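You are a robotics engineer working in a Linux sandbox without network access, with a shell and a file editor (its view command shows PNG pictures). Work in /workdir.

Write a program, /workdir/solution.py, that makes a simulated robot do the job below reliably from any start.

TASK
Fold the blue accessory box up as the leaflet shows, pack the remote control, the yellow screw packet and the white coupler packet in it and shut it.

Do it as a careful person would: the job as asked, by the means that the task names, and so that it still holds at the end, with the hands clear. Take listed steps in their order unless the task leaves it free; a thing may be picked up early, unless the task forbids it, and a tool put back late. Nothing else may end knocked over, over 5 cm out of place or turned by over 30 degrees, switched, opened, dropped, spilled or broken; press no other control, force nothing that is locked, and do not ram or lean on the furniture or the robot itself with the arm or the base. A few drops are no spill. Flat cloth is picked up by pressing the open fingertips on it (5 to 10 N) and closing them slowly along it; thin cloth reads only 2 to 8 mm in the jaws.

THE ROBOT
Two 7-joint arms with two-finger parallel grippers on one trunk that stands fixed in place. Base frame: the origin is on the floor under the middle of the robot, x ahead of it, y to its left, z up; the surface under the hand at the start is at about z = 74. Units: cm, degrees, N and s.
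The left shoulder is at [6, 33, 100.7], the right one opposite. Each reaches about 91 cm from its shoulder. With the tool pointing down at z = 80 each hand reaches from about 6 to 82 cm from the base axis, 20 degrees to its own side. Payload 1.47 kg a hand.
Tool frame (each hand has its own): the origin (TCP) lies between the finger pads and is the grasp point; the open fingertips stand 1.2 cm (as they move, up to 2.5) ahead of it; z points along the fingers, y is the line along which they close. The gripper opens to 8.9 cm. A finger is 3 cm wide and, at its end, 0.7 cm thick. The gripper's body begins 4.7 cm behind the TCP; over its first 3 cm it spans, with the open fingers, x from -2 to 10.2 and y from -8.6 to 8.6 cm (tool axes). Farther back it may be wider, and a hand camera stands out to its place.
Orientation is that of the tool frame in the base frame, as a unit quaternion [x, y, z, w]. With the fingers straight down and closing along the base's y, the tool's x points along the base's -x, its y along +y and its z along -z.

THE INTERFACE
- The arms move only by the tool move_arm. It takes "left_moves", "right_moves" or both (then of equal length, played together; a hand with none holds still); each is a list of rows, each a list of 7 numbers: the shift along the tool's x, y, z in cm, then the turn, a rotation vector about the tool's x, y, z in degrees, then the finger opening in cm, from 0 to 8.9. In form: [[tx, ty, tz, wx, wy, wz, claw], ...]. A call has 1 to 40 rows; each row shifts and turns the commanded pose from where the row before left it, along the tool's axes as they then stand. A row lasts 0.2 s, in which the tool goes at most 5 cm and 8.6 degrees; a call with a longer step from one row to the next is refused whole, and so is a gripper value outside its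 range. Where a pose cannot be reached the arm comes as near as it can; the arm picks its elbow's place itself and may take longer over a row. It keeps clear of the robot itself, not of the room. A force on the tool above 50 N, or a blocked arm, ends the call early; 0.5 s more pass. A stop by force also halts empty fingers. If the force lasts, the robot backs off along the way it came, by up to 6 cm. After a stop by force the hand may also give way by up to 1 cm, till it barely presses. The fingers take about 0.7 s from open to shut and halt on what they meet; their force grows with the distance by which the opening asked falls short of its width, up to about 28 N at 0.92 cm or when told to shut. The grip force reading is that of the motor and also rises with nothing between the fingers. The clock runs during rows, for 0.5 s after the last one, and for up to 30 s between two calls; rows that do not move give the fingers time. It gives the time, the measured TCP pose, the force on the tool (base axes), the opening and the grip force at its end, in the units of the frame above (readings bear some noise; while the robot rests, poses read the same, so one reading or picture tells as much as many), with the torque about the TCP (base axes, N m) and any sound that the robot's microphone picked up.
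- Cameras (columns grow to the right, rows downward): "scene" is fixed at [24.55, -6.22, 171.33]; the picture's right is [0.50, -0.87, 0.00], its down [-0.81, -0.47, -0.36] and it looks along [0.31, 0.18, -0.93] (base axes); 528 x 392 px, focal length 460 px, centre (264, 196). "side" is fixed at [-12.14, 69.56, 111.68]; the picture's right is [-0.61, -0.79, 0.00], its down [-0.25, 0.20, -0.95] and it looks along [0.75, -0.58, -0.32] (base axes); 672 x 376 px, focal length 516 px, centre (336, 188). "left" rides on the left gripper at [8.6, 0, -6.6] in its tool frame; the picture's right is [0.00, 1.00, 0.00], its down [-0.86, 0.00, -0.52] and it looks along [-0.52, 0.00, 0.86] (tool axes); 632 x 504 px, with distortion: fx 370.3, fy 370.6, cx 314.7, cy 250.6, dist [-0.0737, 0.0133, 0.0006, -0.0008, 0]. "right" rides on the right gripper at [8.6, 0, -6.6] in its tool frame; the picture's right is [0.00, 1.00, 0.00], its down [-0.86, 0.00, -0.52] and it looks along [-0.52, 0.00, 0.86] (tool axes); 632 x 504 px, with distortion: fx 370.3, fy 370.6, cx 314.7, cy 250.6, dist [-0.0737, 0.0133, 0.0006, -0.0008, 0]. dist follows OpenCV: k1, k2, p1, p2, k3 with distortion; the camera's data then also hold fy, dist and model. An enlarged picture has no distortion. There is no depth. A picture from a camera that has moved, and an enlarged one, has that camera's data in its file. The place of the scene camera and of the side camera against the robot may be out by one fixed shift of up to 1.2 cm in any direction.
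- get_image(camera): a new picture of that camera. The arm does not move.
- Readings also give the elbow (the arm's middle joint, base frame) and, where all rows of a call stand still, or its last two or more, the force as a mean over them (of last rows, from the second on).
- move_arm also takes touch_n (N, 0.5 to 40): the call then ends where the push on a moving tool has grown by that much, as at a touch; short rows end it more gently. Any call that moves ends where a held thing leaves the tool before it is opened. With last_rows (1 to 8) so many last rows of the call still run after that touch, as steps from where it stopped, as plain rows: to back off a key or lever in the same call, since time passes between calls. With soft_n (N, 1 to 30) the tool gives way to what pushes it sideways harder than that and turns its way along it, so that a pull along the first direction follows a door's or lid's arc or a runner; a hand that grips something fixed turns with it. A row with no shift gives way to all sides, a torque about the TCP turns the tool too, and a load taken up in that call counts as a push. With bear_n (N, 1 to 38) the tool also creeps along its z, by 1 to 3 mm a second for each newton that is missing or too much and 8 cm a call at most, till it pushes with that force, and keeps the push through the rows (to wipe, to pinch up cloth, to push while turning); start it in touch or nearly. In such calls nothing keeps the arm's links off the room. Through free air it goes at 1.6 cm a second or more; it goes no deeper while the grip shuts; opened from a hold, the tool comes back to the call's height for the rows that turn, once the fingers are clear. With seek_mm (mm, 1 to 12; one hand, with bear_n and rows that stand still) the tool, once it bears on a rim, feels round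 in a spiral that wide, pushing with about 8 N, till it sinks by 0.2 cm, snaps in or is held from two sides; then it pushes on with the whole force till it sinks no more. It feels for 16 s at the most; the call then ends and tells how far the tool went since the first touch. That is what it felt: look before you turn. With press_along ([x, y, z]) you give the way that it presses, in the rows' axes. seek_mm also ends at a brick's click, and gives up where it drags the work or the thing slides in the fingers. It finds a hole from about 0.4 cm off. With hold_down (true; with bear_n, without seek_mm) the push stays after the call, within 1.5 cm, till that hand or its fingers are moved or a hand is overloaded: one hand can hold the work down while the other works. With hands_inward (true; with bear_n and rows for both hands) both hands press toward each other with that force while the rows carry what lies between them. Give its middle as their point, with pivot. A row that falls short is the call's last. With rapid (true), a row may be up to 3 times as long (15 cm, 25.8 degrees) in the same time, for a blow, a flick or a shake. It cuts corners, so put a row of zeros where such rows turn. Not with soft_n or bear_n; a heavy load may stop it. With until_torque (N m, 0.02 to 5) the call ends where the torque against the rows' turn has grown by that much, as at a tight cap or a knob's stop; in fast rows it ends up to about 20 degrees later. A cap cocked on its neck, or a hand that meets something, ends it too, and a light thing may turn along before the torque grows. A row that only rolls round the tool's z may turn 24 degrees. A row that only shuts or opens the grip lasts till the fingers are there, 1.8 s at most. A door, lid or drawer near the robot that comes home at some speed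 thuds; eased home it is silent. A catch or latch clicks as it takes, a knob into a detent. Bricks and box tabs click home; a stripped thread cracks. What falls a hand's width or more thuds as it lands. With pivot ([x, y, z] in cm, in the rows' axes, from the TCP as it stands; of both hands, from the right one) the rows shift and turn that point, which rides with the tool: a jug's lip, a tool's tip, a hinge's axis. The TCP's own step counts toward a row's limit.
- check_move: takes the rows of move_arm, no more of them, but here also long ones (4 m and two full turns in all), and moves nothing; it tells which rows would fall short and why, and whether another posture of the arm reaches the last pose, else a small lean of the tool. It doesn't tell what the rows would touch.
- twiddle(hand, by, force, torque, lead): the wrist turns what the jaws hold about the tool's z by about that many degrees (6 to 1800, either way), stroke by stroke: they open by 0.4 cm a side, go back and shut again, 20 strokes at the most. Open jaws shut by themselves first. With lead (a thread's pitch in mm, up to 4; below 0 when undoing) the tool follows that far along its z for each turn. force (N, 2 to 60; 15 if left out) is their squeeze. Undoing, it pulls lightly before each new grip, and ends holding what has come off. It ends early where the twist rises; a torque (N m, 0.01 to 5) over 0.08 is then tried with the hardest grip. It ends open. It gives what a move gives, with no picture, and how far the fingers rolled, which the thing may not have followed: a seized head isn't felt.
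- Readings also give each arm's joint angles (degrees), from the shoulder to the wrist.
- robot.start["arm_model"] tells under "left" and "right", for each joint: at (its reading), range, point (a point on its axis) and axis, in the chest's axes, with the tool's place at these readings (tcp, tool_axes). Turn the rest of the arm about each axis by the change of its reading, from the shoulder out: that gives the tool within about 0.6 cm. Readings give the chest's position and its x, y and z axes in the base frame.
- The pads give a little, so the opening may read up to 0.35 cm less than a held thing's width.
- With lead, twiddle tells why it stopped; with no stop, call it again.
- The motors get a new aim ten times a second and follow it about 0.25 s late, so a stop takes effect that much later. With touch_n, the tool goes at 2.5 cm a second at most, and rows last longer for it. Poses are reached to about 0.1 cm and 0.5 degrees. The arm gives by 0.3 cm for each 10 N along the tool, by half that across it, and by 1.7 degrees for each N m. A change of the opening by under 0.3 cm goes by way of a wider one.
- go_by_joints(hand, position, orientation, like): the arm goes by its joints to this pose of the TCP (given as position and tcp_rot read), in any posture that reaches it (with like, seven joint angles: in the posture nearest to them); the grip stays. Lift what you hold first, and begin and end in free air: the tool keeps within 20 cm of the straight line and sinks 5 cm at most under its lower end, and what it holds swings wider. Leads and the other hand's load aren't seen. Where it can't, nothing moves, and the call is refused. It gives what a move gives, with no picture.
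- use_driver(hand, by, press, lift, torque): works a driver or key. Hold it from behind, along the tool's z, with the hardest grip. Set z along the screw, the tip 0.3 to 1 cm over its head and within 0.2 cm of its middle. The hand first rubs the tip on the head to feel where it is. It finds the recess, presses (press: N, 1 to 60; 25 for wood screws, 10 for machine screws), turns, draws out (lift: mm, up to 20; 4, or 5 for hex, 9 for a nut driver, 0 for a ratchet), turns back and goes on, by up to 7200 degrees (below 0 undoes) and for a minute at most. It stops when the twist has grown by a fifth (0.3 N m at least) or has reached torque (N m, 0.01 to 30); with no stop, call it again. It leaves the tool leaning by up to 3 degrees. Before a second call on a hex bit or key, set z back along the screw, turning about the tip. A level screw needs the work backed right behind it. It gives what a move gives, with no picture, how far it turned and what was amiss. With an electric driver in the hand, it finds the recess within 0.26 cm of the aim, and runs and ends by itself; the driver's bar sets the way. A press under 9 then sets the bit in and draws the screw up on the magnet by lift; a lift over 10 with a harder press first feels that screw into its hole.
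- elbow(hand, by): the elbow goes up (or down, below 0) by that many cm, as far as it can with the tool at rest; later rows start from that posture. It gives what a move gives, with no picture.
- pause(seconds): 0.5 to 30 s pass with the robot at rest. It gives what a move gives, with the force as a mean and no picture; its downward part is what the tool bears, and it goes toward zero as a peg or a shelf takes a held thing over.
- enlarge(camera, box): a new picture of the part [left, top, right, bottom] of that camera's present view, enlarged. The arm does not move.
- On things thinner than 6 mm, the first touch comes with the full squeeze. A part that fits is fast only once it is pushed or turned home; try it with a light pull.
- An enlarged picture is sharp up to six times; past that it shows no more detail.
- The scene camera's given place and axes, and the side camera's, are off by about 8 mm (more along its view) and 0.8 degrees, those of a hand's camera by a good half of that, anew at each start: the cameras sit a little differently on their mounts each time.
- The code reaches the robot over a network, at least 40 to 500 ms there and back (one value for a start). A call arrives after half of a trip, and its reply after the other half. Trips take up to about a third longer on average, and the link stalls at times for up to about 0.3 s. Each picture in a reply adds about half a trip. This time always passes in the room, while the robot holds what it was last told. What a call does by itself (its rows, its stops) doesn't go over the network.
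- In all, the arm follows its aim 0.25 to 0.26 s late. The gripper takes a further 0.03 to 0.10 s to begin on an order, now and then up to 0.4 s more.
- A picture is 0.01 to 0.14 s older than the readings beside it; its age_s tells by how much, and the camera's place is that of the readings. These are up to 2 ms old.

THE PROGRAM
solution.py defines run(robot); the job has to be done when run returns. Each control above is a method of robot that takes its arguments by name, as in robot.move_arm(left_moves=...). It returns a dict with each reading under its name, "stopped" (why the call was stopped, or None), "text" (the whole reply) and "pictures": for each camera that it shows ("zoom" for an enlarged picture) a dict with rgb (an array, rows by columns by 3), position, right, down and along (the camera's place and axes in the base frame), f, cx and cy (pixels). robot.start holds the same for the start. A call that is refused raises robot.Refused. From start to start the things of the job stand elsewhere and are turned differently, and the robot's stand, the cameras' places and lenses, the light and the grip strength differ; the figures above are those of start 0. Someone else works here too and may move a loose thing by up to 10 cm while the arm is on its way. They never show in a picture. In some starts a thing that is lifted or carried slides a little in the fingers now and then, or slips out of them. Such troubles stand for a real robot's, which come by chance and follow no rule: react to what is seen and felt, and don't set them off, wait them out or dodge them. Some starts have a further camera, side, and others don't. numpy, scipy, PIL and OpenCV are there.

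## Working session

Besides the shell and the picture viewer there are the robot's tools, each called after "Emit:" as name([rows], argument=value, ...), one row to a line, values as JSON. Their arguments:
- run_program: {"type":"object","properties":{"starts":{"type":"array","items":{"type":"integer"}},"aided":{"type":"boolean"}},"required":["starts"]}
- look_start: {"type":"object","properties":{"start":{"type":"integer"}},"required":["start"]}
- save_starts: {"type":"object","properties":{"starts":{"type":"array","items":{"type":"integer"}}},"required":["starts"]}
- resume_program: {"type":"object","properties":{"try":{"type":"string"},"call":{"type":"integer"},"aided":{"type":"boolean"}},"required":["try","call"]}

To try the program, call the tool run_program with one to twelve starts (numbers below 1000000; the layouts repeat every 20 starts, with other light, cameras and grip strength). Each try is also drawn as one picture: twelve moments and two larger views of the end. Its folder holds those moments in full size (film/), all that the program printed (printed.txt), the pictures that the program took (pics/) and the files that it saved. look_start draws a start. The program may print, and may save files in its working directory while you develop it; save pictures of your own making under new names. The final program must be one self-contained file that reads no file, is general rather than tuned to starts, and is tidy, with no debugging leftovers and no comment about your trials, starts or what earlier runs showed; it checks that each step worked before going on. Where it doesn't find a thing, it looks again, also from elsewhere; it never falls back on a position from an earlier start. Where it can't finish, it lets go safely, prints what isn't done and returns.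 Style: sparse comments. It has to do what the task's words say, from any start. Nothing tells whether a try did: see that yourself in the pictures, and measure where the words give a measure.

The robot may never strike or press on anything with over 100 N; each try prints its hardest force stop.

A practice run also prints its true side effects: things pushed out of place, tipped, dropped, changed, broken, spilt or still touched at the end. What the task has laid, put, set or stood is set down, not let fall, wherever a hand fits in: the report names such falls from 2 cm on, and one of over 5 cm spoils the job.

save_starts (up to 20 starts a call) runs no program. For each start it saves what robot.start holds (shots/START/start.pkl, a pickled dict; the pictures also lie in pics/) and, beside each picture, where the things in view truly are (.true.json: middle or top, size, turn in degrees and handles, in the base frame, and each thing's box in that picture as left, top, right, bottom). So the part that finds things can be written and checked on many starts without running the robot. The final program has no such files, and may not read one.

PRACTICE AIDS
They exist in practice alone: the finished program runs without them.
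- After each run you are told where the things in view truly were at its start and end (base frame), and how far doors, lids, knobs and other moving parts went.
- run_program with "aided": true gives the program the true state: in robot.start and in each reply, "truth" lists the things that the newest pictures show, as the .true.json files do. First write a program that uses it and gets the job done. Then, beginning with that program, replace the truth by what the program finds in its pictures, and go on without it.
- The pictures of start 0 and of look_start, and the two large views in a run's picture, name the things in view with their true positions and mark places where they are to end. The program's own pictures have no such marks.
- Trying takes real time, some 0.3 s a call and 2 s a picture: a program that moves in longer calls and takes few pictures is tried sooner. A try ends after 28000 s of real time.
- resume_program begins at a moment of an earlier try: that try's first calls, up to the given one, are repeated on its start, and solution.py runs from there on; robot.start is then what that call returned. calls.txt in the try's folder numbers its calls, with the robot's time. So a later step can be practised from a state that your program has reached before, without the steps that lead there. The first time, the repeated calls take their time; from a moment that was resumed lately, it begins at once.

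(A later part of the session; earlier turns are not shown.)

Emit:
run_program(starts=[3,4,6,7,11,15,16,17,19], aided=true)

```text
start 3: the program ran to its end; ended at 439 s after 182 calls; force stops 0; side effects: none; picture: runs/050_start3/film.png
truly, at the start (base frame, cm): blue accessory box middle [34.6, 18.3, 74.1], turned -74.0 degrees; remote control middle [68.5, -3.4, 75.8], turned 178.0 degrees; blue accessory box inside top [35.0, 18.4, 74.3], turned -74.0 degrees; yellow screw packet middle [61.1, -3.2, 75.8], turned 178.0 degrees; white coupler packet middle [53.6, -3.0, 75.8], turned 178.0 degrees; blue accessory box left back ear middle [40.7, 32.7, 74.1], turned to 0.0 degrees (shut 90.0, open 0.0); blue accessory box left outer wall middle [31.0, 31.3, 74.1], turned to 0.0 degrees (shut 90.0, open 0.0); blue accessory box back wall middle [44.1, 20.9, 74.1], turned to -0.0 degrees (shut 90.0, open 0.0); blue accessory box left wall top middle [30.0, 35.1, 74.1], turned to 0.0 degrees (shut 90.0, open 0.0); blue accessory box left inner wall middle [28.9, 38.9, 74.1], turned to 0.0 degrees (shut 90.0, open 0.0); red t-shirt middle [37.0, -32.0, 77.3]; blue accessory box left front ear middle [22.1, 27.5, 74.1], turned to -0.0 degrees (shut 90.0, open 0.0); blue accessory box left lid wing middle [50.3, 34.5, 74.1], turned to 0.0 degrees (shut 90.0, open 0.0); blue accessory box front wall middle [25.2, 15.7, 74.1], turned to 0.0 degrees (shut 90.0, open 0.0); blue accessory box lid middle [53.4, 23.5, 74.1], turned to -0.0 degrees (shut 90.0, open 0.0); grey washing basket middle [38.0, -32.6, 76.0], turned -90.0 degrees
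truly, at the end (base frame, cm): blue accessory box middle [41.4, 13.3, 74.1], turned -85.0 degrees; remote control middle [69.5, -2.9, 75.8], turned 179.0 degrees; blue accessory box inside top [41.8, 13.4, 74.3], turned -85.0 degrees; yellow screw packet middle [62.2, -2.8, 75.8], turned 179.0 degrees; white coupler packet middle [54.7, -2.7, 75.8], turned 179.0 degrees; red t-shirt middle [37.0, -32.0, 77.3]; grey washing basket middle [38.0, -32.6, 76.0], turned -90.0 degrees; blue accessory box left lid wing middle [50.4, 25.7, 86.8], turned to -0.8 degrees (shut 90.0, open 0.0); blue accessory box left inner wall middle [39.4, 34.7, 74.2], turned to -0.0 degrees (shut 90.0, open 0.0); blue accessory box left wall top middle [39.7, 30.8, 74.2], turned to -0.0 degrees (shut 90.0, open 0.0); blue accessory box left back ear middle [47.3, 26.2, 77.5], turned to 1.2 degrees (shut 90.0, open 0.0); blue accessory box left front ear middle [36.0, 23.0, 78.2], turned to 76.9 degrees (shut 90.0, open 0.0); blue accessory box left outer wall middle [40.1, 26.8, 74.2], turned to 0.1 degrees (shut 90.0, open 0.0); blue accessory box tuck flap middle [54.2, 14.6, 95.7], turned to 0.1 degrees (shut 90.0, open 0.0); blue accessory box right inner wall middle [43.4, -8.0, 74.2], turned to -0.0 degrees (shut 90.0, open 0.0); blue accessory box lid middle [51.4, 14.3, 86.9], turned to -1.1 degrees (shut 90.0, open 0.0)
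truly, parts that move: blue accessory box left back ear turns from 90 (shut) to 0 (open) degrees: 0 at the start, -0.2 to 5.3 on the way, 1.2 at the end; blue accessory box left outer wall turns from 90 (shut) to 0 (open) degrees: 0 at the start, -1.3 to 0.5 on the way, 0.1 at the end; blue accessory box back wall turns from 90 (shut) to 0 (open) degrees: -0 at the start, -0.1 to 136.5 on the way, 73.3 at the end; blue accessory box left wall top turns from 90 (shut) to 0 (open) degrees: 0 at the start, 0 to 0 on the way, -0 at the end; blue accessory box left inner wall turns from 90 (shut) to 0 (open) degrees: 0 at the start, 0 to 0 on the way, -0 at the end; blue accessory box left front ear turns from 90 (shut) to 0 (open) degrees: -0 at the start, -0.6 to 141.3 on the way, 76.9 at the end; blue accessory box left lid wing turns from 90 (shut) to 0 (open) degrees: 0 at the start, -1.4 to 1.1 on the way, -0.8 at the end; blue accessory box front wall turns from 90 (shut) to 0 (open) degrees: 0 at the start, -24.4 to 134.7 on the way, 75 at the end
GIVEUP the left ears did not stay in
t 439.1 real 1020

start 4: the program ran to its end; ended at 803 s after 357 calls; force stops 1, the hardest at 50 N; side effects: none; picture: runs/050_start4/film.png
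truly, at the start (base frame, cm): blue accessory box middle [35.6, 15.0, 74.1], turned -90.0 degrees; remote control middle [56.0, -8.4, 75.8], turned -90.0 degrees; blue accessory box inside top [36.0, 15.0, 74.3], turned -90.0 degrees; yellow screw packet middle [56.0, -15.8, 75.8], turned -90.0 degrees; white coupler packet middle [56.0, -23.3, 75.8], turned -90.0 degrees; blue accessory box left lid wing middle [55.1, 26.4, 74.1], turned to 0.0 degrees (shut 90.0, open 0.0); blue accessory box tuck flap middle [64.3, 14.9, 74.1], turned to -0.0 degrees (shut 90.0, open 0.0); blue accessory box lid middle [55.1, 14.9, 74.1], turned to -0.0 degrees (shut 90.0, open 0.0); blue accessory box left back ear middle [45.4, 27.2, 74.1], turned to 0.0 degrees (shut 90.0, open 0.0); box leaflet middle [82.3, 10.3, 87.3], turned -90.0 degrees; blue accessory box back wall middle [45.4, 15.0, 74.1], turned to -0.0 degrees (shut 90.0, open 0.0); blue accessory box right lid wing middle [55.0, 3.5, 74.1], turned to 0.0 degrees (shut 90.0, open 0.0); blue accessory box left outer wall middle [35.7, 28.5, 74.1], turned to 0.0 degrees (shut 90.0, open 0.0); blue accessory box right back ear middle [45.2, 2.7, 74.1], turned to 0.0 degrees (shut 90.0, open 0.0); blue accessory box left wall top middle [35.7, 32.5, 74.1], turned to 0.0 degrees (shut 90.0, open 0.0); red t-shirt middle [37.0, -42.0, 77.3]
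truly, at the end (base frame, cm): blue accessory box middle [38.2, 15.5, 74.1], turned -89.0 degrees; remote control middle [38.5, 15.6, 75.1], turned -89.0 degrees; blue accessory box inside top [38.6, 15.5, 74.3], turned -89.0 degrees; yellow screw packet middle [39.1, 21.2, 75.1], turned -92.0 degrees; white coupler packet middle [38.9, 10.1, 75.1], turned -86.0 degrees; red t-shirt middle [37.0, -42.0, 77.3]; blue accessory box left wall top middle [38.0, 25.0, 81.5], turned to 82.9 degrees (shut 90.0, open 0.0); grey washing basket middle [38.0, -42.6, 76.0], turned -90.0 degrees; blue accessory box left lid wing middle [38.0, 24.2, 78.8], turned to 89.2 degrees (shut 90.0, open 0.0); blue accessory box left outer wall middle [38.0, 25.3, 77.8], turned to 89.7 degrees (shut 90.0, open 0.0); blue accessory box left inner wall middle [38.0, 24.6, 77.9], turned to 96.5 degrees (shut 90.0, open 0.0); blue accessory box left front ear middle [34.3, 24.9, 77.9], turned to 89.5 degrees (shut 90.0, open 0.0); blue accessory box left back ear middle [41.4, 25.1, 77.6], turned to 89.6 degrees (shut 90.0, open 0.0); goods board middle [55.0, -15.8, 74.5], turned -90.0 degrees; teal t-shirt middle [62.4, 55.1, 77.2]; blue accessory box lid middle [38.2, 15.5, 81.6], turned to 87.9 degrees (shut 90.0, open 0.0)
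truly, parts that move: blue accessory box left lid wing turns from 90 (shut) to 0 (open) degrees: 0 at the start, -1.4 to 162.4 on the way, 89.2 at the end; blue accessory box tuck flap turns from 90 (shut) to 0 (open) degrees: -0 at the start, -0 to 121.5 on the way, 91.1 at the end; blue accessory box lid turns from 90 (shut) to 0 (open) degrees: -0 at the start, -4.2 to 87.9 on the way, 87.9 at the end; blue accessory box left back ear turns from 90 (shut) to 0 (open) degrees: 0 at the start, -0.1 to 152.5 on the way, 89.6 at the end; blue accessory box back wall turns from 90 (shut) to 0 (open) degrees: -0 at the start, -0.1 to 135.9 on the way, 91 at the end; blue accessory box right lid wing turns from 90 (shut) to 0 (open) degrees: 0 at the start, 0 to 165.6 on the way, 89.2 at the end; blue accessory box left outer wall turns from 90 (shut) to 0 (open) degrees: 0 at the start, -0.7 to 90.3 on the way, 89.7 at the end; blue accessory box right back ear turns from 90 (shut) to 0 (open) degrees: 0 at the start, 0 to 151.8 on the way, 89.6 at the end
[355] lid felt: r[-3.8 -0.   7.8] F[-0.  1.  1.] g0.02 l=88 tf=91
t 802.5 real 1690

start 6: the program ran to its end; ended at 835 s after 304 calls; force stops 0; side effects: none; picture: runs/050_start6/film.png
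truly, at the start (base frame, cm): blue accessory box middle [47.3, 22.7, 74.1], turned -74.0 degrees; remote control middle [73.4, 7.6, 75.8], turned -85.0 degrees; blue accessory box inside top [47.7, 22.9, 74.3], turned -74.0 degrees; yellow screw packet middle [74.0, 0.2, 75.8], turned -85.0 degrees; white coupler packet middle [74.6, -7.2, 75.8], turned -85.0 degrees; red t-shirt middle [52.0, -27.0, 77.3]; grey washing basket middle [53.0, -27.6, 76.0], turned -90.0 degrees; blue accessory box right inner wall middle [53.3, 2.2, 74.1], turned to 0.0 degrees (shut 90.0, open 0.0); blue accessory box left front ear middle [34.6, 31.8, 74.1], turned to -0.0 degrees (shut 90.0, open 0.0); blue accessory box front wall middle [37.9, 20.0, 74.1], turned to 0.0 degrees (shut 90.0, open 0.0); blue accessory box right wall top middle [52.2, 6.0, 74.1], turned to 0.0 degrees (shut 90.0, open 0.0); blue accessory box right front ear middle [41.4, 8.3, 74.1], turned to -0.0 degrees (shut 90.0, open 0.0); blue accessory box left outer wall middle [43.5, 35.7, 74.1], turned to 0.0 degrees (shut 90.0, open 0.0); blue accessory box left wall top middle [42.4, 39.5, 74.1], turned to 0.0 degrees (shut 90.0, open 0.0); blue accessory box right outer wall middle [51.1, 9.8, 74.1], turned to 0.0 degrees (shut 90.0, open 0.0); blue accessory box left inner wall middle [41.3, 43.3, 74.1], turned to 0.0 degrees (shut 90.0, open 0.0)
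truly, at the end (base frame, cm): blue accessory box middle [42.1, 14.8, 74.1], turned -92.0 degrees; remote control middle [42.4, 14.9, 75.1], turned -92.0 degrees; blue accessory box inside top [42.5, 14.8, 74.3], turned -92.0 degrees; yellow screw packet middle [42.8, 20.5, 75.1], turned -93.0 degrees; white coupler packet middle [42.2, 9.6, 75.1], turned -91.0 degrees; red t-shirt middle [52.0, -27.0, 77.3]; blue accessory box left wall top middle [42.5, 24.3, 81.4], turned to 91.9 degrees (shut 90.0, open 0.0); grey washing basket middle [53.0, -27.6, 76.0], turned -90.0 degrees; blue accessory box left front ear middle [38.8, 24.5, 77.9], turned to 89.5 degrees (shut 90.0, open 0.0); blue accessory box left lid wing middle [42.4, 23.6, 78.9], turned to 89.1 degrees (shut 90.0, open 0.0); blue accessory box left outer wall middle [42.5, 24.7, 77.8], turned to 89.6 degrees (shut 90.0, open 0.0); blue accessory box left inner wall middle [42.5, 23.9, 77.8], turned to 87.5 degrees (shut 90.0, open 0.0); blue accessory box left back ear middle [45.8, 24.2, 77.6], turned to 89.6 degrees (shut 90.0, open 0.0); blue accessory box lid middle [42.1, 14.8, 81.6], turned to 87.3 degrees (shut 90.0, open 0.0); blue accessory box tuck flap middle [36.2, 15.0, 78.5], turned to 91.7 degrees (shut 90.0, open 0.0); blue accessory box front wall middle [35.6, 15.1, 77.8], turned to 84.7 degrees (shut 90.0, open 0.0)
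truly, parts that move: blue accessory box right inner wall turns from 90 (shut) to 0 (open) degrees: 0 at the start, 0 to 99.6 on the way, 97.9 at the end; blue accessory box left front ear turns from 90 (shut) to 0 (open) degrees: -0 at the start, -1.3 to 152 on the way, 89.5 at the end; blue accessory box front wall turns from 90 (shut) to 0 (open) degrees: 0 at the start, -24.9 to 135.3 on the way, 84.7 at the end; blue accessory box right wall top turns from 90 (shut) to 0 (open) degrees: 0 at the start, 0 to 99.2 on the way, 81.5 at the end; blue accessory box right front ear turns from 90 (shut) to 0 (open) degrees: -0 at the start, -8.7 to 170.4 on the way, 89.6 at the end; blue accessory box left outer wall turns from 90 (shut) to 0 (open) degrees: 0 at the start, -1.4 to 90.3 on the way, 89.6 at the end; blue accessory box left wall top turns from 90 (shut) to 0 (open) degrees: 0 at the start, 0 to 99.6 on the way, 91.9 at the end; blue accessory box right outer wall turns from 90 (shut) to 0 (open) degrees: 0 at the start, -0.7 to 90.2 on the way, 89.7 at the end
[302] lid felt: r[-4.  -0.1  7.9] F[-0.  0.  1.] g0.00 l=87 tf=92
t 835.0 real 1787

start 7: the program ran to its end; ended at 730 s after 324 calls; force stops 0; side effects: none; picture: runs/050_start7/film.png
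truly, at the start (base frame, cm): blue accessory box middle [42.0, 26.8, 74.1], turned -87.0 degrees; remote control middle [61.0, 1.6, 75.8], turned -90.0 degrees; blue accessory box inside top [42.4, 26.8, 74.3], turned -87.0 degrees; yellow screw packet middle [61.0, -5.8, 75.8], turned -90.0 degrees; white coupler packet middle [61.0, -13.3, 75.8], turned -90.0 degrees; blue accessory box back wall middle [51.8, 27.4, 74.1], turned to -0.0 degrees (shut 90.0, open 0.0); blue accessory box left back ear middle [50.9, 39.6, 74.1], turned to 0.0 degrees (shut 90.0, open 0.0); blue accessory box left outer wall middle [41.1, 40.2, 74.1], turned to 0.0 degrees (shut 90.0, open 0.0); blue accessory box front wall middle [32.2, 26.2, 74.1], turned to 0.0 degrees (shut 90.0, open 0.0); blue accessory box right back ear middle [52.3, 15.1, 74.1], turned to 0.0 degrees (shut 90.0, open 0.0); blue accessory box lid middle [61.4, 27.9, 74.1], turned to -0.0 degrees (shut 90.0, open 0.0); blue accessory box right outer wall middle [42.8, 13.3, 74.1], turned to 0.0 degrees (shut 90.0, open 0.0); blue accessory box left wall top middle [40.9, 44.2, 74.1], turned to 0.0 degrees (shut 90.0, open 0.0); blue accessory box left front ear middle [31.6, 38.4, 74.1], turned to -0.0 degrees (shut 90.0, open 0.0); blue accessory box left lid wing middle [60.7, 39.4, 74.1], turned to 0.0 degrees (shut 90.0, open 0.0); blue accessory box right front ear middle [33.0, 13.9, 74.1], turned to -0.0 degrees (shut 90.0, open 0.0)
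truly, at the end (base frame, cm): blue accessory box middle [42.5, 14.4, 74.1], turned -92.0 degrees; remote control middle [42.8, 14.4, 75.1], turned -92.0 degrees; blue accessory box inside top [42.9, 14.3, 74.3], turned -92.0 degrees; yellow screw packet middle [42.8, 20.0, 75.1], turned -93.0 degrees; white coupler packet middle [43.2, 8.9, 75.1], turned -87.0 degrees; red t-shirt middle [42.0, -32.0, 77.3]; grey washing basket middle [43.0, -32.6, 76.0], turned -90.0 degrees; blue accessory box left wall top middle [42.8, 23.9, 81.5], turned to 89.8 degrees (shut 90.0, open 0.0); blue accessory box left front ear middle [39.0, 24.0, 77.9], turned to 89.8 degrees (shut 90.0, open 0.0); blue accessory box left lid wing middle [42.7, 23.1, 78.9], turned to 89.1 degrees (shut 90.0, open 0.0); blue accessory box left outer wall middle [42.8, 24.2, 77.8], turned to 89.6 degrees (shut 90.0, open 0.0); blue accessory box left inner wall middle [42.8, 23.5, 77.9], turned to 89.6 degrees (shut 90.0, open 0.0); blue accessory box left back ear middle [46.1, 23.7, 77.6], turned to 89.6 degrees (shut 90.0, open 0.0); blue accessory box lid middle [42.5, 14.3, 81.6], turned to 87.4 degrees (shut 90.0, open 0.0); blue accessory box tuck flap middle [36.5, 14.5, 78.5], turned to 91.5 degrees (shut 90.0, open 0.0); blue accessory box front wall middle [36.0, 14.6, 77.8], turned to 84.3 degrees (shut 90.0, open 0.0)
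truly, parts that move: blue accessory box back wall turns from 90 (shut) to 0 (open) degrees: -0 at the start, -0.1 to 136.5 on the way, 90.8 at the end; blue accessory box left back ear turns from 90 (shut) to 0 (open) degrees: 0 at the start, -0.1 to 152.4 on the way, 89.6 at the end; blue accessory box left outer wall turns from 90 (shut) to 0 (open) degrees: 0 at the start, -1.3 to 90.3 on the way, 89.6 at the end; blue accessory box front wall turns from 90 (shut) to 0 (open) degrees: 0 at the start, -24.6 to 135.2 on the way, 84.3 at the end; blue accessory box right back ear turns from 90 (shut) to 0 (open) degrees: 0 at the start, 0 to 154.4 on the way, 89.6 at the end; blue accessory box lid turns from 90 (shut) to 0 (open) degrees: -0 at the start, -4.7 to 87.4 on the way, 87.4 at the end; blue accessory box right outer wall turns from 90 (shut) to 0 (open) degrees: 0 at the start, -0.8 to 90.3 on the way, 89.6 at the end; blue accessory box left wall top turns from 90 (shut) to 0 (open) degrees: 0 at the start, 0 to 98.9 on the way, 89.8 at the end
[322] lid felt: r[-3.6  0.   7.9] F[-1.  0.  1.] g0.00 l=87 tf=92
t 729.5 real 1620

start 11: the program ran to its end; ended at 757 s after 330 calls; force stops 0; side effects: none; picture: runs/050_start11/film.png
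truly, at the start (base frame, cm): blue accessory box middle [47.9, 16.6, 74.1], turned -85.0 degrees; remote control middle [66.0, -8.4, 75.8], turned -90.0 degrees; blue accessory box inside top [48.3, 16.7, 74.3], turned -85.0 degrees; yellow screw packet middle [66.0, -15.8, 75.8], turned -90.0 degrees; white coupler packet middle [66.0, -23.3, 75.8], turned -90.0 degrees; blue accessory box front wall middle [38.2, 15.7, 74.1], turned to 0.0 degrees (shut 90.0, open 0.0); blue accessory box right front ear middle [39.4, 3.5, 74.1], turned to -0.0 degrees (shut 90.0, open 0.0); blue accessory box left front ear middle [37.1, 28.0, 74.1], turned to -0.0 degrees (shut 90.0, open 0.0); blue accessory box right outer wall middle [49.1, 3.2, 74.1], turned to 0.0 degrees (shut 90.0, open 0.0); blue accessory box left outer wall middle [46.7, 30.1, 74.1], turned to 0.0 degrees (shut 90.0, open 0.0); blue accessory box back wall middle [57.7, 17.5, 74.1], turned to -0.0 degrees (shut 90.0, open 0.0); blue accessory box right wall top middle [49.5, -0.8, 74.1], turned to 0.0 degrees (shut 90.0, open 0.0); blue accessory box left wall top middle [46.3, 34.0, 74.1], turned to 0.0 degrees (shut 90.0, open 0.0); blue accessory box right back ear middle [58.6, 5.3, 74.1], turned to 0.0 degrees (shut 90.0, open 0.0); blue accessory box left back ear middle [56.4, 29.7, 74.1], turned to 0.0 degrees (shut 90.0, open 0.0); blue accessory box right inner wall middle [49.9, -4.7, 74.1], turned to 0.0 degrees (shut 90.0, open 0.0)
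truly, at the end (base frame, cm): blue accessory box middle [41.3, 14.7, 74.1], turned -92.0 degrees; remote control middle [41.4, 14.6, 75.1], turned -92.0 degrees; blue accessory box inside top [41.7, 14.7, 74.3], turned -92.0 degrees; yellow screw packet middle [41.5, 20.3, 75.1], turned -92.0 degrees; white coupler packet middle [41.3, 9.0, 75.1], turned -90.0 degrees; red t-shirt middle [47.0, -42.0, 77.3]; blue accessory box left wall top middle [41.6, 24.2, 81.5], turned to 88.2 degrees (shut 90.0, open 0.0); grey washing basket middle [48.0, -42.6, 76.0], turned -90.0 degrees; blue accessory box left front ear middle [37.9, 24.3, 77.9], turned to 89.5 degrees (shut 90.0, open 0.0); blue accessory box left lid wing middle [41.5, 23.4, 78.9], turned to 89.5 degrees (shut 90.0, open 0.0); blue accessory box left outer wall middle [41.6, 24.6, 77.8], turned to 89.6 degrees (shut 90.0, open 0.0); blue accessory box left inner wall middle [41.6, 23.8, 77.9], turned to 91.2 degrees (shut 90.0, open 0.0); blue accessory box left back ear middle [44.9, 24.1, 77.6], turned to 89.6 degrees (shut 90.0, open 0.0); blue accessory box lid middle [41.3, 14.7, 81.6], turned to 87.2 degrees (shut 90.0, open 0.0); blue accessory box tuck flap middle [35.3, 14.9, 78.5], turned to 91.8 degrees (shut 90.0, open 0.0); blue accessory box front wall middle [34.8, 14.9, 77.8], turned to 85.4 degrees (shut 90.0, open 0.0)
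truly, parts that move: blue accessory box front wall turns from 90 (shut) to 0 (open) degrees: 0 at the start, -26.5 to 134.7 on the way, 85.4 at the end; blue accessory box right front ear turns from 90 (shut) to 0 (open) degrees: -0 at the start, -6.6 to 165.4 on the way, 89.5 at the end; blue accessory box left front ear turns from 90 (shut) to 0 (open) degrees: -0 at the start, -0.7 to 144.1 on the way, 89.5 at the end; blue accessory box right outer wall turns from 90 (shut) to 0 (open) degrees: 0 at the start, -0.7 to 90.3 on the way, 89.7 at the end; blue accessory box left outer wall turns from 90 (shut) to 0 (open) degrees: 0 at the start, -1.3 to 90.3 on the way, 89.6 at the end; blue accessory box back wall turns from 90 (shut) to 0 (open) degrees: -0 at the start, -0.1 to 136.7 on the way, 91 at the end; blue accessory box right wall top turns from 90 (shut) to 0 (open) degrees: 0 at the start, 0 to 99.2 on the way, 82.4 at the end; blue accessory box left wall top turns from 90 (shut) to 0 (open) degrees: 0 at the start, 0 to 99.6 on the way, 88.2 at the end
[328] lid felt: r[-3.9  0.   7.9] F[-0. -0.  1.] g0.01 l=87 tf=92
t 756.7 real 1691

start 15: the program ran to its end; ended at 893 s after 384 calls; force stops 0; side effects: none; picture: runs/050_start15/film.png
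truly, at the start (base frame, cm): blue accessory box middle [42.2, 22.9, 74.1], turned -101.0 degrees; remote control middle [58.8, -6.2, 75.8], turned 2.0 degrees; blue accessory box inside top [42.6, 22.8, 74.3], turned -101.0 degrees; yellow screw packet middle [66.2, -5.9, 75.8], turned 2.0 degrees; white coupler packet middle [73.7, -5.6, 75.8], turned 2.0 degrees; blue accessory box left lid wing middle [63.4, 30.5, 74.1], turned to 0.0 degrees (shut 90.0, open 0.0); blue accessory box left back ear middle [54.0, 33.2, 74.1], turned to 0.0 degrees (shut 90.0, open 0.0); blue accessory box lid middle [61.3, 19.3, 74.1], turned to -0.0 degrees (shut 90.0, open 0.0); blue accessory box back wall middle [51.8, 21.1, 74.1], turned to -0.0 degrees (shut 90.0, open 0.0); blue accessory box left outer wall middle [44.7, 36.2, 74.1], turned to 0.0 degrees (shut 90.0, open 0.0); blue accessory box left wall top middle [45.5, 40.1, 74.1], turned to 0.0 degrees (shut 90.0, open 0.0); blue accessory box tuck flap middle [70.4, 17.6, 74.1], turned to -0.0 degrees (shut 90.0, open 0.0); blue accessory box left inner wall middle [46.2, 44.0, 74.1], turned to 0.0 degrees (shut 90.0, open 0.0); blue accessory box right inner wall middle [38.2, 1.9, 74.1], turned to 0.0 degrees (shut 90.0, open 0.0); box leaflet middle [88.0, 22.0, 87.3], turned -90.0 degrees; blue accessory box right lid wing middle [59.2, 8.0, 74.1], turned to 0.0 degrees (shut 90.0, open 0.0)
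truly, at the end (base frame, cm): blue accessory box middle [42.0, 14.9, 74.1], turned -91.0 degrees; remote control middle [42.3, 14.8, 75.1], turned -90.0 degrees; blue accessory box inside top [42.4, 14.9, 74.3], turned -91.0 degrees; yellow screw packet middle [42.3, 19.6, 75.1], turned -91.0 degrees; white coupler packet middle [42.3, 9.1, 75.1], turned -85.0 degrees; red t-shirt middle [42.0, -32.0, 77.3]; grey washing basket middle [43.0, -32.6, 76.0], turned -90.0 degrees; blue accessory box left wall top middle [42.2, 24.4, 81.5], turned to 85.8 degrees (shut 90.0, open 0.0); blue accessory box left front ear middle [38.5, 24.5, 77.9], turned to 89.5 degrees (shut 90.0, open 0.0); blue accessory box left lid wing middle [42.1, 23.6, 78.9], turned to 89.1 degrees (shut 90.0, open 0.0); blue accessory box left outer wall middle [42.2, 24.7, 77.8], turned to 89.6 degrees (shut 90.0, open 0.0); blue accessory box left inner wall middle [42.2, 24.0, 77.9], turned to 93.6 degrees (shut 90.0, open 0.0); blue accessory box left back ear middle [45.5, 24.3, 77.6], turned to 89.6 degrees (shut 90.0, open 0.0); blue accessory box lid middle [42.0, 14.9, 81.6], turned to 87.2 degrees (shut 90.0, open 0.0); blue accessory box tuck flap middle [36.1, 15.0, 78.5], turned to 91.7 degrees (shut 90.0, open 0.0); blue accessory box front wall middle [35.5, 15.0, 77.8], turned to 84.6 degrees (shut 90.0, open 0.0)
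truly, parts that move: blue accessory box left lid wing turns from 90 (shut) to 0 (open) degrees: 0 at the start, -1.4 to 161.6 on the way, 89.1 at the end; blue accessory box left back ear turns from 90 (shut) to 0 (open) degrees: 0 at the start, -0.2 to 154.5 on the way, 89.6 at the end; blue accessory box lid turns from 90 (shut) to 0 (open) degrees: -0 at the start, -4.1 to 87.2 on the way, 87.2 at the end; blue accessory box back wall turns from 90 (shut) to 0 (open) degrees: -0 at the start, -0.1 to 136.1 on the way, 91 at the end; blue accessory box left outer wall turns from 90 (shut) to 0 (open) degrees: 0 at the start, -0.8 to 90.3 on the way, 89.6 at the end; blue accessory box left wall top turns from 90 (shut) to 0 (open) degrees: 0 at the start, 0 to 99.6 on the way, 85.8 at the end; blue accessory box tuck flap turns from 90 (shut) to 0 (open) degrees: -0 at the start, -0 to 118.6 on the way, 91.7 at the end; blue accessory box left inner wall turns from 90 (shut) to 0 (open) degrees: 0 at the start, 0 to 110.3 on the way, 93.6 at the end
[382] lid felt: r[-3.9  0.1  7.9] F[ 0. -0.  2.] g0.00 l=87 tf=92
t 892.6 real 1884

start 16: the program ran to its end; ended at 733 s after 323 calls; force stops 0; side effects: coupler pack was dropped, not set down; white coupler packet was let fall 12 cm into its place; picture: runs/050_start16/film.png
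truly, at the start (base frame, cm): blue accessory box middle [46.0, 14.9, 74.1], turned -101.0 degrees; remote control middle [69.0, -8.0, 75.8], turned -88.0 degrees; blue accessory box inside top [46.4, 14.9, 74.3], turned -101.0 degrees; yellow screw packet middle [69.3, -15.4, 75.8], turned -88.0 degrees; white coupler packet middle [69.6, -22.9, 75.8], turned -88.0 degrees; red t-shirt middle [47.0, -42.0, 77.3]; blue accessory box front wall middle [36.4, 16.8, 74.1], turned to 0.0 degrees (shut 90.0, open 0.0); grey washing basket middle [48.0, -42.6, 76.0], turned -90.0 degrees; blue accessory box left front ear middle [38.8, 28.8, 74.1], turned to -0.0 degrees (shut 90.0, open 0.0); blue accessory box left outer wall middle [48.5, 28.2, 74.1], turned to 0.0 degrees (shut 90.0, open 0.0); blue accessory box left wall top middle [49.2, 32.1, 74.1], turned to 0.0 degrees (shut 90.0, open 0.0); blue accessory box back wall middle [55.6, 13.1, 74.1], turned to -0.0 degrees (shut 90.0, open 0.0); blue accessory box left back ear middle [57.8, 25.2, 74.1], turned to 0.0 degrees (shut 90.0, open 0.0); blue accessory box right front ear middle [34.2, 4.7, 74.1], turned to -0.0 degrees (shut 90.0, open 0.0); blue accessory box left inner wall middle [50.0, 36.0, 74.1], turned to 0.0 degrees (shut 90.0, open 0.0); blue accessory box right outer wall middle [43.4, 1.7, 74.1], turned to 0.0 degrees (shut 90.0, open 0.0)
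truly, at the end (base frame, cm): blue accessory box middle [42.5, 16.2, 74.1], turned -89.0 degrees; remote control middle [42.9, 16.4, 75.1], turned -89.0 degrees; blue accessory box inside top [42.9, 16.2, 74.3], turned -89.0 degrees; yellow screw packet middle [42.4, 22.0, 75.1], turned -90.0 degrees; white coupler packet middle [43.3, 10.5, 75.1], turned -88.0 degrees; red t-shirt middle [47.0, -42.0, 77.3]; blue accessory box left wall top middle [42.4, 25.7, 81.5], turned to 82.0 degrees (shut 90.0, open 0.0); grey washing basket middle [48.0, -42.6, 76.0], turned -90.0 degrees; blue accessory box left front ear middle [38.6, 25.6, 77.9], turned to 89.5 degrees (shut 90.0, open 0.0); blue accessory box left outer wall middle [42.4, 26.0, 77.8], turned to 89.7 degrees (shut 90.0, open 0.0); blue accessory box left lid wing middle [42.5, 24.9, 78.6], turned to 89.2 degrees (shut 90.0, open 0.0); blue accessory box left inner wall middle [42.4, 25.3, 77.9], turned to 97.4 degrees (shut 90.0, open 0.0); blue accessory box left back ear middle [45.7, 25.8, 77.6], turned to 89.6 degrees (shut 90.0, open 0.0); blue accessory box lid middle [42.6, 16.2, 81.3], turned to 90.4 degrees (shut 90.0, open 0.0); blue accessory box tuck flap middle [36.6, 16.1, 77.9], turned to 89.0 degrees (shut 90.0, open 0.0); blue accessory box front wall middle [36.0, 16.1, 77.8], turned to 84.2 degrees (shut 90.0, open 0.0)
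truly, parts that move: blue accessory box front wall turns from 90 (shut) to 0 (open) degrees: 0 at the start, -25 to 135.2 on the way, 84.2 at the end; blue accessory box left front ear turns from 90 (shut) to 0 (open) degrees: -0 at the start, -1.2 to 149.7 on the way, 89.5 at the end; blue accessory box left outer wall turns from 90 (shut) to 0 (open) degrees: 0 at the start, -1.3 to 90.3 on the way, 89.7 at the end; blue accessory box left wall top turns from 90 (shut) to 0 (open) degrees: 0 at the start, 0 to 99.5 on the way, 82 at the end; blue accessory box back wall turns from 90 (shut) to 0 (open) degrees: -0 at the start, -0.1 to 136.5 on the way, 91 at the end; blue accessory box left back ear turns from 90 (shut) to 0 (open) degrees: 0 at the start, -0.2 to 154.3 on the way, 89.6 at the end; blue accessory box right front ear turns from 90 (shut) to 0 (open) degrees: -0 at the start, -8 to 168.5 on the way, 89.5 at the end; blue accessory box left inner wall turns from 90 (shut) to 0 (open) degrees: 0 at the start, 0 to 110.5 on the way, 97.4 at the end
[321] lid felt: r[-3.7 -0.   7.9] F[ 0.  0. -0.] g0.01 
t 733.2 real 1580

start 17: the program ran to its end; ended at 822 s after 335 calls; force stops 0; side effects: none; picture: runs/050_start17/film.png
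truly, at the start (base frame, cm): blue accessory box middle [40.3, 14.9, 74.1], turned -84.0 degrees; remote control middle [56.3, -10.8, 75.8], turned 13.0 degrees; blue accessory box inside top [40.7, 15.0, 74.3], turned -84.0 degrees; yellow screw packet middle [63.5, -9.2, 75.8], turned 13.0 degrees; white coupler packet middle [70.8, -7.5, 75.8], turned 13.0 degrees; blue accessory box left back ear middle [48.7, 28.1, 74.1], turned to 0.0 degrees (shut 90.0, open 0.0); blue accessory box back wall middle [50.1, 15.9, 74.1], turned to -0.0 degrees (shut 90.0, open 0.0); blue accessory box left outer wall middle [38.9, 28.3, 74.1], turned to 0.0 degrees (shut 90.0, open 0.0); blue accessory box left wall top middle [38.5, 32.3, 74.1], turned to 0.0 degrees (shut 90.0, open 0.0); blue accessory box left lid wing middle [58.5, 28.3, 74.1], turned to 0.0 degrees (shut 90.0, open 0.0); blue accessory box lid middle [59.6, 16.9, 74.1], turned to -0.0 degrees (shut 90.0, open 0.0); blue accessory box left inner wall middle [38.1, 36.2, 74.1], turned to 0.0 degrees (shut 90.0, open 0.0); blue accessory box left front ear middle [29.4, 26.1, 74.1], turned to -0.0 degrees (shut 90.0, open 0.0); blue accessory box front wall middle [30.6, 13.9, 74.1], turned to 0.0 degrees (shut 90.0, open 0.0); blue accessory box right back ear middle [51.1, 3.7, 74.1], turned to 0.0 degrees (shut 90.0, open 0.0); blue accessory box right inner wall middle [42.5, -6.4, 74.1], turned to 0.0 degrees (shut 90.0, open 0.0)
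truly, at the end (base frame, cm): blue accessory box middle [42.4, 14.8, 74.1], turned -93.0 degrees; remote control middle [42.7, 14.7, 75.1], turned -93.0 degrees; blue accessory box inside top [42.8, 14.8, 74.3], turned -93.0 degrees; yellow screw packet middle [43.0, 20.3, 75.1], turned -94.0 degrees; white coupler packet middle [42.5, 9.4, 75.1], turned -90.0 degrees; red t-shirt middle [42.0, -37.0, 77.3]; grey washing basket middle [43.0, -37.6, 76.0], turned -90.0 degrees; blue accessory box left wall top middle [42.9, 24.3, 81.5], turned to 80.9 degrees (shut 90.0, open 0.0); blue accessory box left lid wing middle [42.2, 23.6, 81.3], turned to 88.8 degrees (shut 90.0, open 0.0); blue accessory box left front ear middle [39.2, 24.5, 77.9], turned to 89.5 degrees (shut 90.0, open 0.0); blue accessory box left outer wall middle [42.9, 24.6, 77.8], turned to 89.7 degrees (shut 90.0, open 0.0); blue accessory box left inner wall middle [42.8, 23.9, 78.0], turned to 98.4 degrees (shut 90.0, open 0.0); blue accessory box left back ear middle [46.2, 24.1, 77.6], turned to 89.6 degrees (shut 90.0, open 0.0); blue accessory box tuck flap middle [36.7, 15.1, 82.9], turned to 101.3 degrees (shut 90.0, open 0.0); blue accessory box lid middle [42.9, 14.8, 83.8], turned to 66.0 degrees (shut 90.0, open 0.0); blue accessory box front wall middle [35.9, 15.1, 77.8], turned to 84.8 degrees (shut 90.0, open 0.0)
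truly, parts that move: blue accessory box left back ear turns from 90 (shut) to 0 (open) degrees: 0 at the start, -0.4 to 153.9 on the way, 89.6 at the end; blue accessory box back wall turns from 90 (shut) to 0 (open) degrees: -0 at the start, -0.1 to 136.3 on the way, 91 at the end; blue accessory box left outer wall turns from 90 (shut) to 0 (open) degrees: 0 at the start, -0.9 to 90.3 on the way, 89.7 at the end; blue accessory box left wall top turns from 90 (shut) to 0 (open) degrees: 0 at the start, 0 to 88.3 on the way, 80.9 at the end; blue accessory box left lid wing turns from 90 (shut) to 0 (open) degrees: 0 at the start, 0 to 163.8 on the way, 88.8 at the end; blue accessory box lid turns from 90 (shut) to 0 (open) degrees: -0 at the start, -4.4 to 81.5 on the way, 66 at the end; blue accessory box left inner wall turns from 90 (shut) to 0 (open) degrees: 0 at the start, 0 to 109.4 on the way, 98.4 at the end; blue accessory box left front ear turns from 90 (shut) to 0 (open) degrees: -0 at the start, -1.6 to 148.4 on the way, 89.5 at the end
GIVEUP the front wall could not be gripped
t 821.6 real 1716

start 19: the program ran to its end; ended at 384 s after 181 calls; force stops 0; side effects: none; picture: runs/050_start19/film.png
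truly, at the start (base frame, cm): blue accessory box middle [44.0, 15.1, 74.1], turned -77.0 degrees; remote control middle [69.3, -9.9, 75.8], turned -95.0 degrees; blue accessory box inside top [44.3, 15.2, 74.3], turned -77.0 degrees; yellow screw packet middle [68.6, -17.2, 75.8], turned -95.0 degrees; white coupler packet middle [67.9, -24.7, 75.8], turned -95.0 degrees; blue accessory box back wall middle [53.5, 17.4, 74.1], turned to -0.0 degrees (shut 90.0, open 0.0); blue accessory box lid middle [62.9, 19.6, 74.1], turned to 0.0 degrees (shut 90.0, open 0.0); blue accessory box left back ear middle [50.5, 29.3, 74.1], turned to 0.0 degrees (shut 90.0, open 0.0); blue accessory box left lid wing middle [60.2, 30.8, 74.1], turned to 0.0 degrees (shut 90.0, open 0.0); blue accessory box right lid wing middle [65.5, 8.5, 74.1], turned to 0.0 degrees (shut 90.0, open 0.0); blue accessory box right back ear middle [56.2, 5.4, 74.1], turned to 0.0 degrees (shut 90.0, open 0.0); blue accessory box tuck flap middle [71.9, 21.8, 74.1], turned to -0.0 degrees (shut 90.0, open 0.0); blue accessory box left outer wall middle [40.8, 28.3, 74.1], turned to 0.0 degrees (shut 90.0, open 0.0); blue accessory box left wall top middle [39.9, 32.1, 74.1], turned to 0.0 degrees (shut 90.0, open 0.0); blue accessory box right outer wall middle [47.1, 2.0, 74.1], turned to 0.0 degrees (shut 90.0, open 0.0); blue accessory box front wall middle [34.4, 12.9, 74.1], turned to 0.0 degrees (shut 90.0, open 0.0)
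truly, at the end (base frame, cm): blue accessory box middle [40.4, 2.8, 74.1], turned -53.0 degrees; remote control middle [69.3, -9.9, 75.8], turned -95.0 degrees; blue accessory box inside top [40.7, 3.0, 74.3], turned -53.0 degrees; yellow screw packet middle [68.6, -17.2, 75.8], turned -95.0 degrees; white coupler packet middle [67.9, -24.7, 75.8], turned -95.0 degrees; red t-shirt middle [47.0, -47.0, 77.3]; blue accessory box left lid wing middle [41.2, 17.8, 87.0], turned to 1.0 degrees (shut 90.0, open 0.0); blue accessory box right front ear middle [42.6, -7.4, 78.3], turned to 90.6 degrees (shut 90.0, open 0.0); grey washing basket middle [48.0, -47.6, 76.0], turned -90.0 degrees; blue accessory box right inner wall middle [53.3, -14.3, 74.2], turned to 0.0 degrees (shut 90.0, open 0.0); blue accessory box right wall top middle [51.0, -11.2, 74.2], turned to 0.9 degrees (shut 90.0, open 0.0); blue accessory box right lid wing middle [55.1, -0.4, 86.9], turned to -0.3 degrees (shut 90.0, open 0.0); blue accessory box right outer wall middle [48.6, -8.0, 74.2], turned to 0.0 degrees (shut 90.0, open 0.0); blue accessory box right back ear middle [49.8, -2.3, 78.3], turned to 84.5 degrees (shut 90.0, open 0.0); blue accessory box front wall middle [34.7, -1.5, 77.6], turned to 74.7 degrees (shut 90.0, open 0.0); blue accessory box tuck flap middle [50.2, 10.2, 95.9], turned to 0.1 degrees (shut 90.0, open 0.0)
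truly, parts that move: blue accessory box back wall turns from 90 (shut) to 0 (open) degrees: -0 at the start, -0.1 to 136.6 on the way, 73.9 at the end; blue accessory box lid turns from 90 (shut) to 0 (open) degrees: 0 at the start, -0.8 to 2.4 on the way, 0.4 at the end; blue accessory box left back ear turns from 90 (shut) to 0 (open) degrees: 0 at the start, -0.3 to 1.7 on the way, 1.4 at the end; blue accessory box left lid wing turns from 90 (shut) to 0 (open) degrees: 0 at the start, -1.5 to 2.9 on the way, 1 at the end; blue accessory box right lid wing turns from 90 (shut) to 0 (open) degrees: 0 at the start, -0.3 to 1.5 on the way, -0.3 at the end; blue accessory box right back ear turns from 90 (shut) to 0 (open) degrees: 0 at the start, 0 to 155.1 on the way, 84.5 at the end; blue accessory box tuck flap turns from 90 (shut) to 0 (open) degrees: -0 at the start, -0 to 0.1 on the way, 0.1 at the end; blue accessory box left outer wall turns from 90 (shut) to 0 (open) degrees: 0 at the start, -1.3 to 0.7 on the way, -0 at the end
GIVEUP the left ears did not stay in
t 384.1 real 918
```

```bash
cd /workdir; for k in 3 19; do echo "== $k"; awk -F'[][]' '$2>=68 || /^   >>/ || /GIVE/' runs/050_start$k/dbg.txt | cut -c1-210 | tail -n +2; done
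```

```text
== 3
   >> 57 stopped in row 3 (left hand): the held thing left the tool
[76] back 97: l[ 8.3  3.2 15.9] F[-3.  2. 15.] g0.29 22N fw=4 bw=96 rfe=-8 box[ 6.6  2.3 -0.2]
[77] back free: l[ 8.6  3.1 15.8] F[ 0.  1. 16.] g0.29 22N fw=2 rfe=-1 bw=98 box[ 6.8  2.3 -0.2]
[79] back 112: l[11.7  3.2 15.1] F[ 1. -3.  8.] g0.29 22N fw=-5 bw=110 box[ 8.2  2.7 -0.2]
[80] back over: l[16.3  3.1 11.9] F[1. 2. 7.] g0.27 22N fw=-24 bw=136 box[10.   3.2  0.8]
[88] look: [35.  18.3 16.7] sh[0.6 0.5 0.7] e[ 0.07 -0.08  0.65] bw=60.9/61
[100] look: [42.8 14.1  0.1] sh[0.4 0.6 0.5] e[0.17 0.04 0.1 ] bw=63.1/63
[102] ear over: r[-3.2 -6.2  2.4] F[ 1. -0.  1.] g0.00 rfe=166 bw=65 box[-0.2 -0.1 -1.1]
[105] nudged: r[  6.9 -11.5  12.7] F[ 0. -0. -0.] g0.00 bw=92 rfe=91 box[-0.2 -0.  -1.1]
[106] nudge off: r[ 13.5 -21.9  10.4] F[0. 0. 0.] g0.00 bw=68
[108] ear over: r[ 4.9 -6.   3.2] F[-1. -0.  0.] g0.00 rbe=158 bw=57
[114] nudged: r[  6.7 -11.8  12.7] F[ 1. -0.  0.] g0.00 rlw=4 bw=92 box[-0.1 -0.2 -1.1]
[115] nudge off: r[ 13.4 -21.8  10.5] F[ 0. -1. -0.] g0.00 bw=74
[119] look: [42.9 14.2 -0.1] sh[0.3 0.7 0.6] e[ 0.14  0.19 -0.06] rfe=91.6/91 rbe=87.8/86
[123] ears pinched: r[ 0.7 -9.6  2.3] F[ 0. -1.  0.] g0.31 22N rbe=90
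[124] drag: l[-6.3  2.8  3.6] F[ 4. -1.  1.] g0.33 22N r[ 0.5 -9.6  0.8] F[-3.  0. 22.] g0.31 23N fw=92 bw=88
[125] drag: l[-6.3  2.7  3.6] F[ 4. -1.  2.] g0.33 22N r[ 0.5 -9.6  0.3] F[-5. -1. 33.] g0.31 22N bw=92 l=-5
[132] eased: l[-6.6  2.8  3.6] F[-2.  1.  5.] g0.32 22N r[ 0.1 -9.8  0.7] F[ 3. -1.  1.] g0.31 22N fw=88 bw=89 rlw=-2 l=-2 box[-0.3 -0.3 -0.9]
[137] look: [42.5 14.2 -0.4] sh[0.6 0.6 0.7] e[0.12 0.09 0.58] fw=87.3/88 bw=90.0/89
[141] ear over: l[-3.1  6.3  2.6] F[ 0.  0. -0.] g0.00 lfe=141 rbe=92 rfe=93 fw=87 bw=88 box[-0.7 -0.5  3.4]
[144] ear over: l[3.4 6.9 2.3] F[-3. 14.  2.] g0.00 lbe=5 rbe=119 fw=76 lfe=77 box[-2.  -4.  14.4]
[150] look: [39.4 15.9 13.7] sh[0.2 0.3 0.1 0.1] e[-0.76  3.57  0.71] OFF lfe=1.2/nan lbe=1.6/1 rbe=88.0/104! rlw=-11.3/-1!
[154] ear over: l[-3.7  6.3  2.9] F[-0.  1.  0.] g0.00 lfe=102 box[ 0.8 -3.6 -0.7]
[157] ear over: l[3.5 6.3 2.6] F[-0. -0.  0.] g0.00 rbe=101 lfe=77 box[ 1.2 -3.2 -3.7]
[163] look: [40.4 16.3  9. ] sh[0.2 0.2 0.2 0.2] e[-0.52  3.37  0.02] OFF lfe=2.4/77! lbe=24.4/nan rfe=99.4/91 rbe=88.5/99! rlw=-16.2/-1!
[167] ear over: l[-4.1  6.2  3.1] F[-0.  0. -0.] g0.00 lfe=101 box[ 0.2 -3.6  1. ]
[170] ear over: l[3.3 6.1 2.5] F[ 0. -0.  0.] g0.00 lfe=77 box[ 0.6 -3.3 -1. ]
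[176] look: [41.  15.8  6.4] sh[0.2 0.2 0.2 0.2] e[-0.17  2.54  0.43] OFF lfe=3.1/77! lbe=9.5/nan llw=9.2/-1! rfe=104.3/88! rlw=-10.9/-1!
GIVEUP the left ears did not stay in
== 19
   >> 57 stopped in row 3 (left hand): the held thing left the tool
[80] back 97: l[ 8.5  3.  16.3] F[-1.  3. 15.] g0.32 17N fw=3 bw=96 box[ 6.9  1.8 -0.6]
[81] back 97: l[ 8.5  3.  16.3] F[-0. -0. 16.] g0.32 17N  box[ 6.9  1.8 -0.6]
[82] back free: l[ 8.6  3.1 16.3] F[-0.  1. 16.] g0.32 17N  box[ 6.9  1.8 -0.6]
[84] back 112: l[11.9  3.  15.5] F[ 1. -2.  7.] g0.32 17N fw=-6 bw=110 box[ 8.4  2.2 -0.6]
[85] back over: l[16.4  3.2 12.2] F[0. 0. 6.] g0.27 18N fw=-25 bw=137 box[10.   2.7  0.4]
[93] look: [41.1 14.1 15.1] sh[0.7 0.2 0.7] e[0.12 0.01 0.12] bw=62.2/62
[105] look: [43.1 14.2 -0.1] sh[0.6 0.6 0.2] e[ 0.12 -0.03 -0.05] bw=63.0/63
[107] ear over: r[-3.2 -6.2  2.4] F[1. 0. 0.] g0.00 rfe=166 bw=65 box[-0.2 -0.1 -0.9]
[110] nudged: r[  7.  -11.5  12.8] F[0. 0. 0.] g0.00 bw=92 rfe=91 box[-0.2 -0.1 -0.9]
[111] nudge off: r[ 13.5 -21.9  10.5] F[-0. -0.  0.] g0.00 bw=71 box[-0.1  0.  -0.9]
[113] ear over: r[ 4.7 -6.   3.3] F[-1. -0.  1.] g0.00 rbe=155 bw=57
[119] nudged: r[  7.1 -11.2  13. ] F[ 0.  0. -0.] g0.00 bw=92 box[-0.1 -0.2 -0.9]
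[120] nudge off: r[ 13.8 -21.8  10.7] F[ 0. -0. -0.] g0.00 bw=71 box[-0.  -0.2 -0.9]
[124] look: [43.2 14.  -0.1] sh[0.7 0.7 0.2] e[0.17 0.04 0.92] lfe=-9.9/-1 rfe=91.3/91 rbe=85.4/84
[128] ears pinched: r[ 0.5 -9.8  2.6] F[-1.  1.  0.] g0.32 17N rfe=88 rbe=88 bw=67
[129] drag: l[-6.1  2.9  4. ] F[ 4. -2.  1.] g0.36 18N r[ 0.2 -9.7  0.3] F[-5.  3. 19.] g0.32 18N fw=92 bw=92
[136] eased: l[-6.5  2.9  4.1] F[-1.  0.  3.] g0.32 17N r[ 0.  -9.7  0.8] F[ 1. -1.  0.] g0.30 17N fw=89 bw=89 box[-0.2 -0.2 -0.9]
[141] look: [43.  14.   0.2] sh[0.5 0.6 0.7] e[0.09 0.16 0.18] fw=87.8/89 bw=90.2/89 rbe=82.5/90
[145] ear over: l[-3.6  6.1  2.6] F[1. 0. 0.] g0.02 lfe=152 rfe=92 box[-0.6 -0.4  2.8]
[148] ear over: l[3.2 6.1 2.5] F[-0. -0.  0.] g0.02 rfe=126 rbe=106 bw=87 fw=84 lfe=82 box[-2.2 -3.1 23.8]
[154] look: [40.8 10.8 25. ] sh[0.6 0.7 0.7 0.6] e[ 0.14 -0.01  0.03] lfe=83.1/nan lbe=2.6/nan rfe=93.5/126! rbe=82.5/105!
   >> 158 stopped in row 7 (right hand): the held thing left the tool
[159] ear over: l[3.5 6.1 2.6] F[ 0.  0. -0.] g0.02 bw=76 rbe=84 fw=75 rfe=91 box[-0.2 -7.8 11. ]
   >> 160 left hand short: row 7 (row 7:  meet the robot's body; short by 1.0 cm and 0.0 degrees)
   >> 161 left hand short: row 1 (row 1:  meet the robot's body; short by 0.9 cm and 5.0 degrees)
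[165] look: [43.6  9.3 57.8] sh[0.1 0.1 0.  0.1] e[ 3.17  6.5  20.76] OFF fw=80.4/75! bw=94.1/74! lfe=77.1/82 lbe=7.1/1 llw=14.9/1!
   >> 166 left hand short: row 1 (row 1:  meet the robot's body; short by 3.8 cm and 0.0 degrees)
   >> 168 left hand short: row 12 (row 12:  meet the robot's body; short by 1.2 cm and 5.0 degrees)
   >> 169 left hand short: row 1 (row 1:  meet the robot's body; short by 1.2 cm and 2.0 degrees)
[169] ear over: l[14.6 25.4 17. ] F[ 0. -0.  0.] g0.02  box[ -3.2  -6.5 -20.8]
   >> 170 left hand short: row 1 (row 1:  meet the robot's body; short by 1.8 cm and 2.0 degrees)
   >> 171 left hand short: row 1 (row 1:  meet the robot's body; short by 1.4 cm and 6.0 degrees)
[175] look: [43.8  9.6 57.4] sh[0.1 0.  0.  0.1] e[ 3.36  6.75 20.43] OFF fw=77.6/75 bw=95.4/74! lfe=12.3/82! lbe=15.7/1! llw=17.2/1! low=6.4/-0 rlw=10.9/-0!
GIVEUP the left ears did not stay in
```

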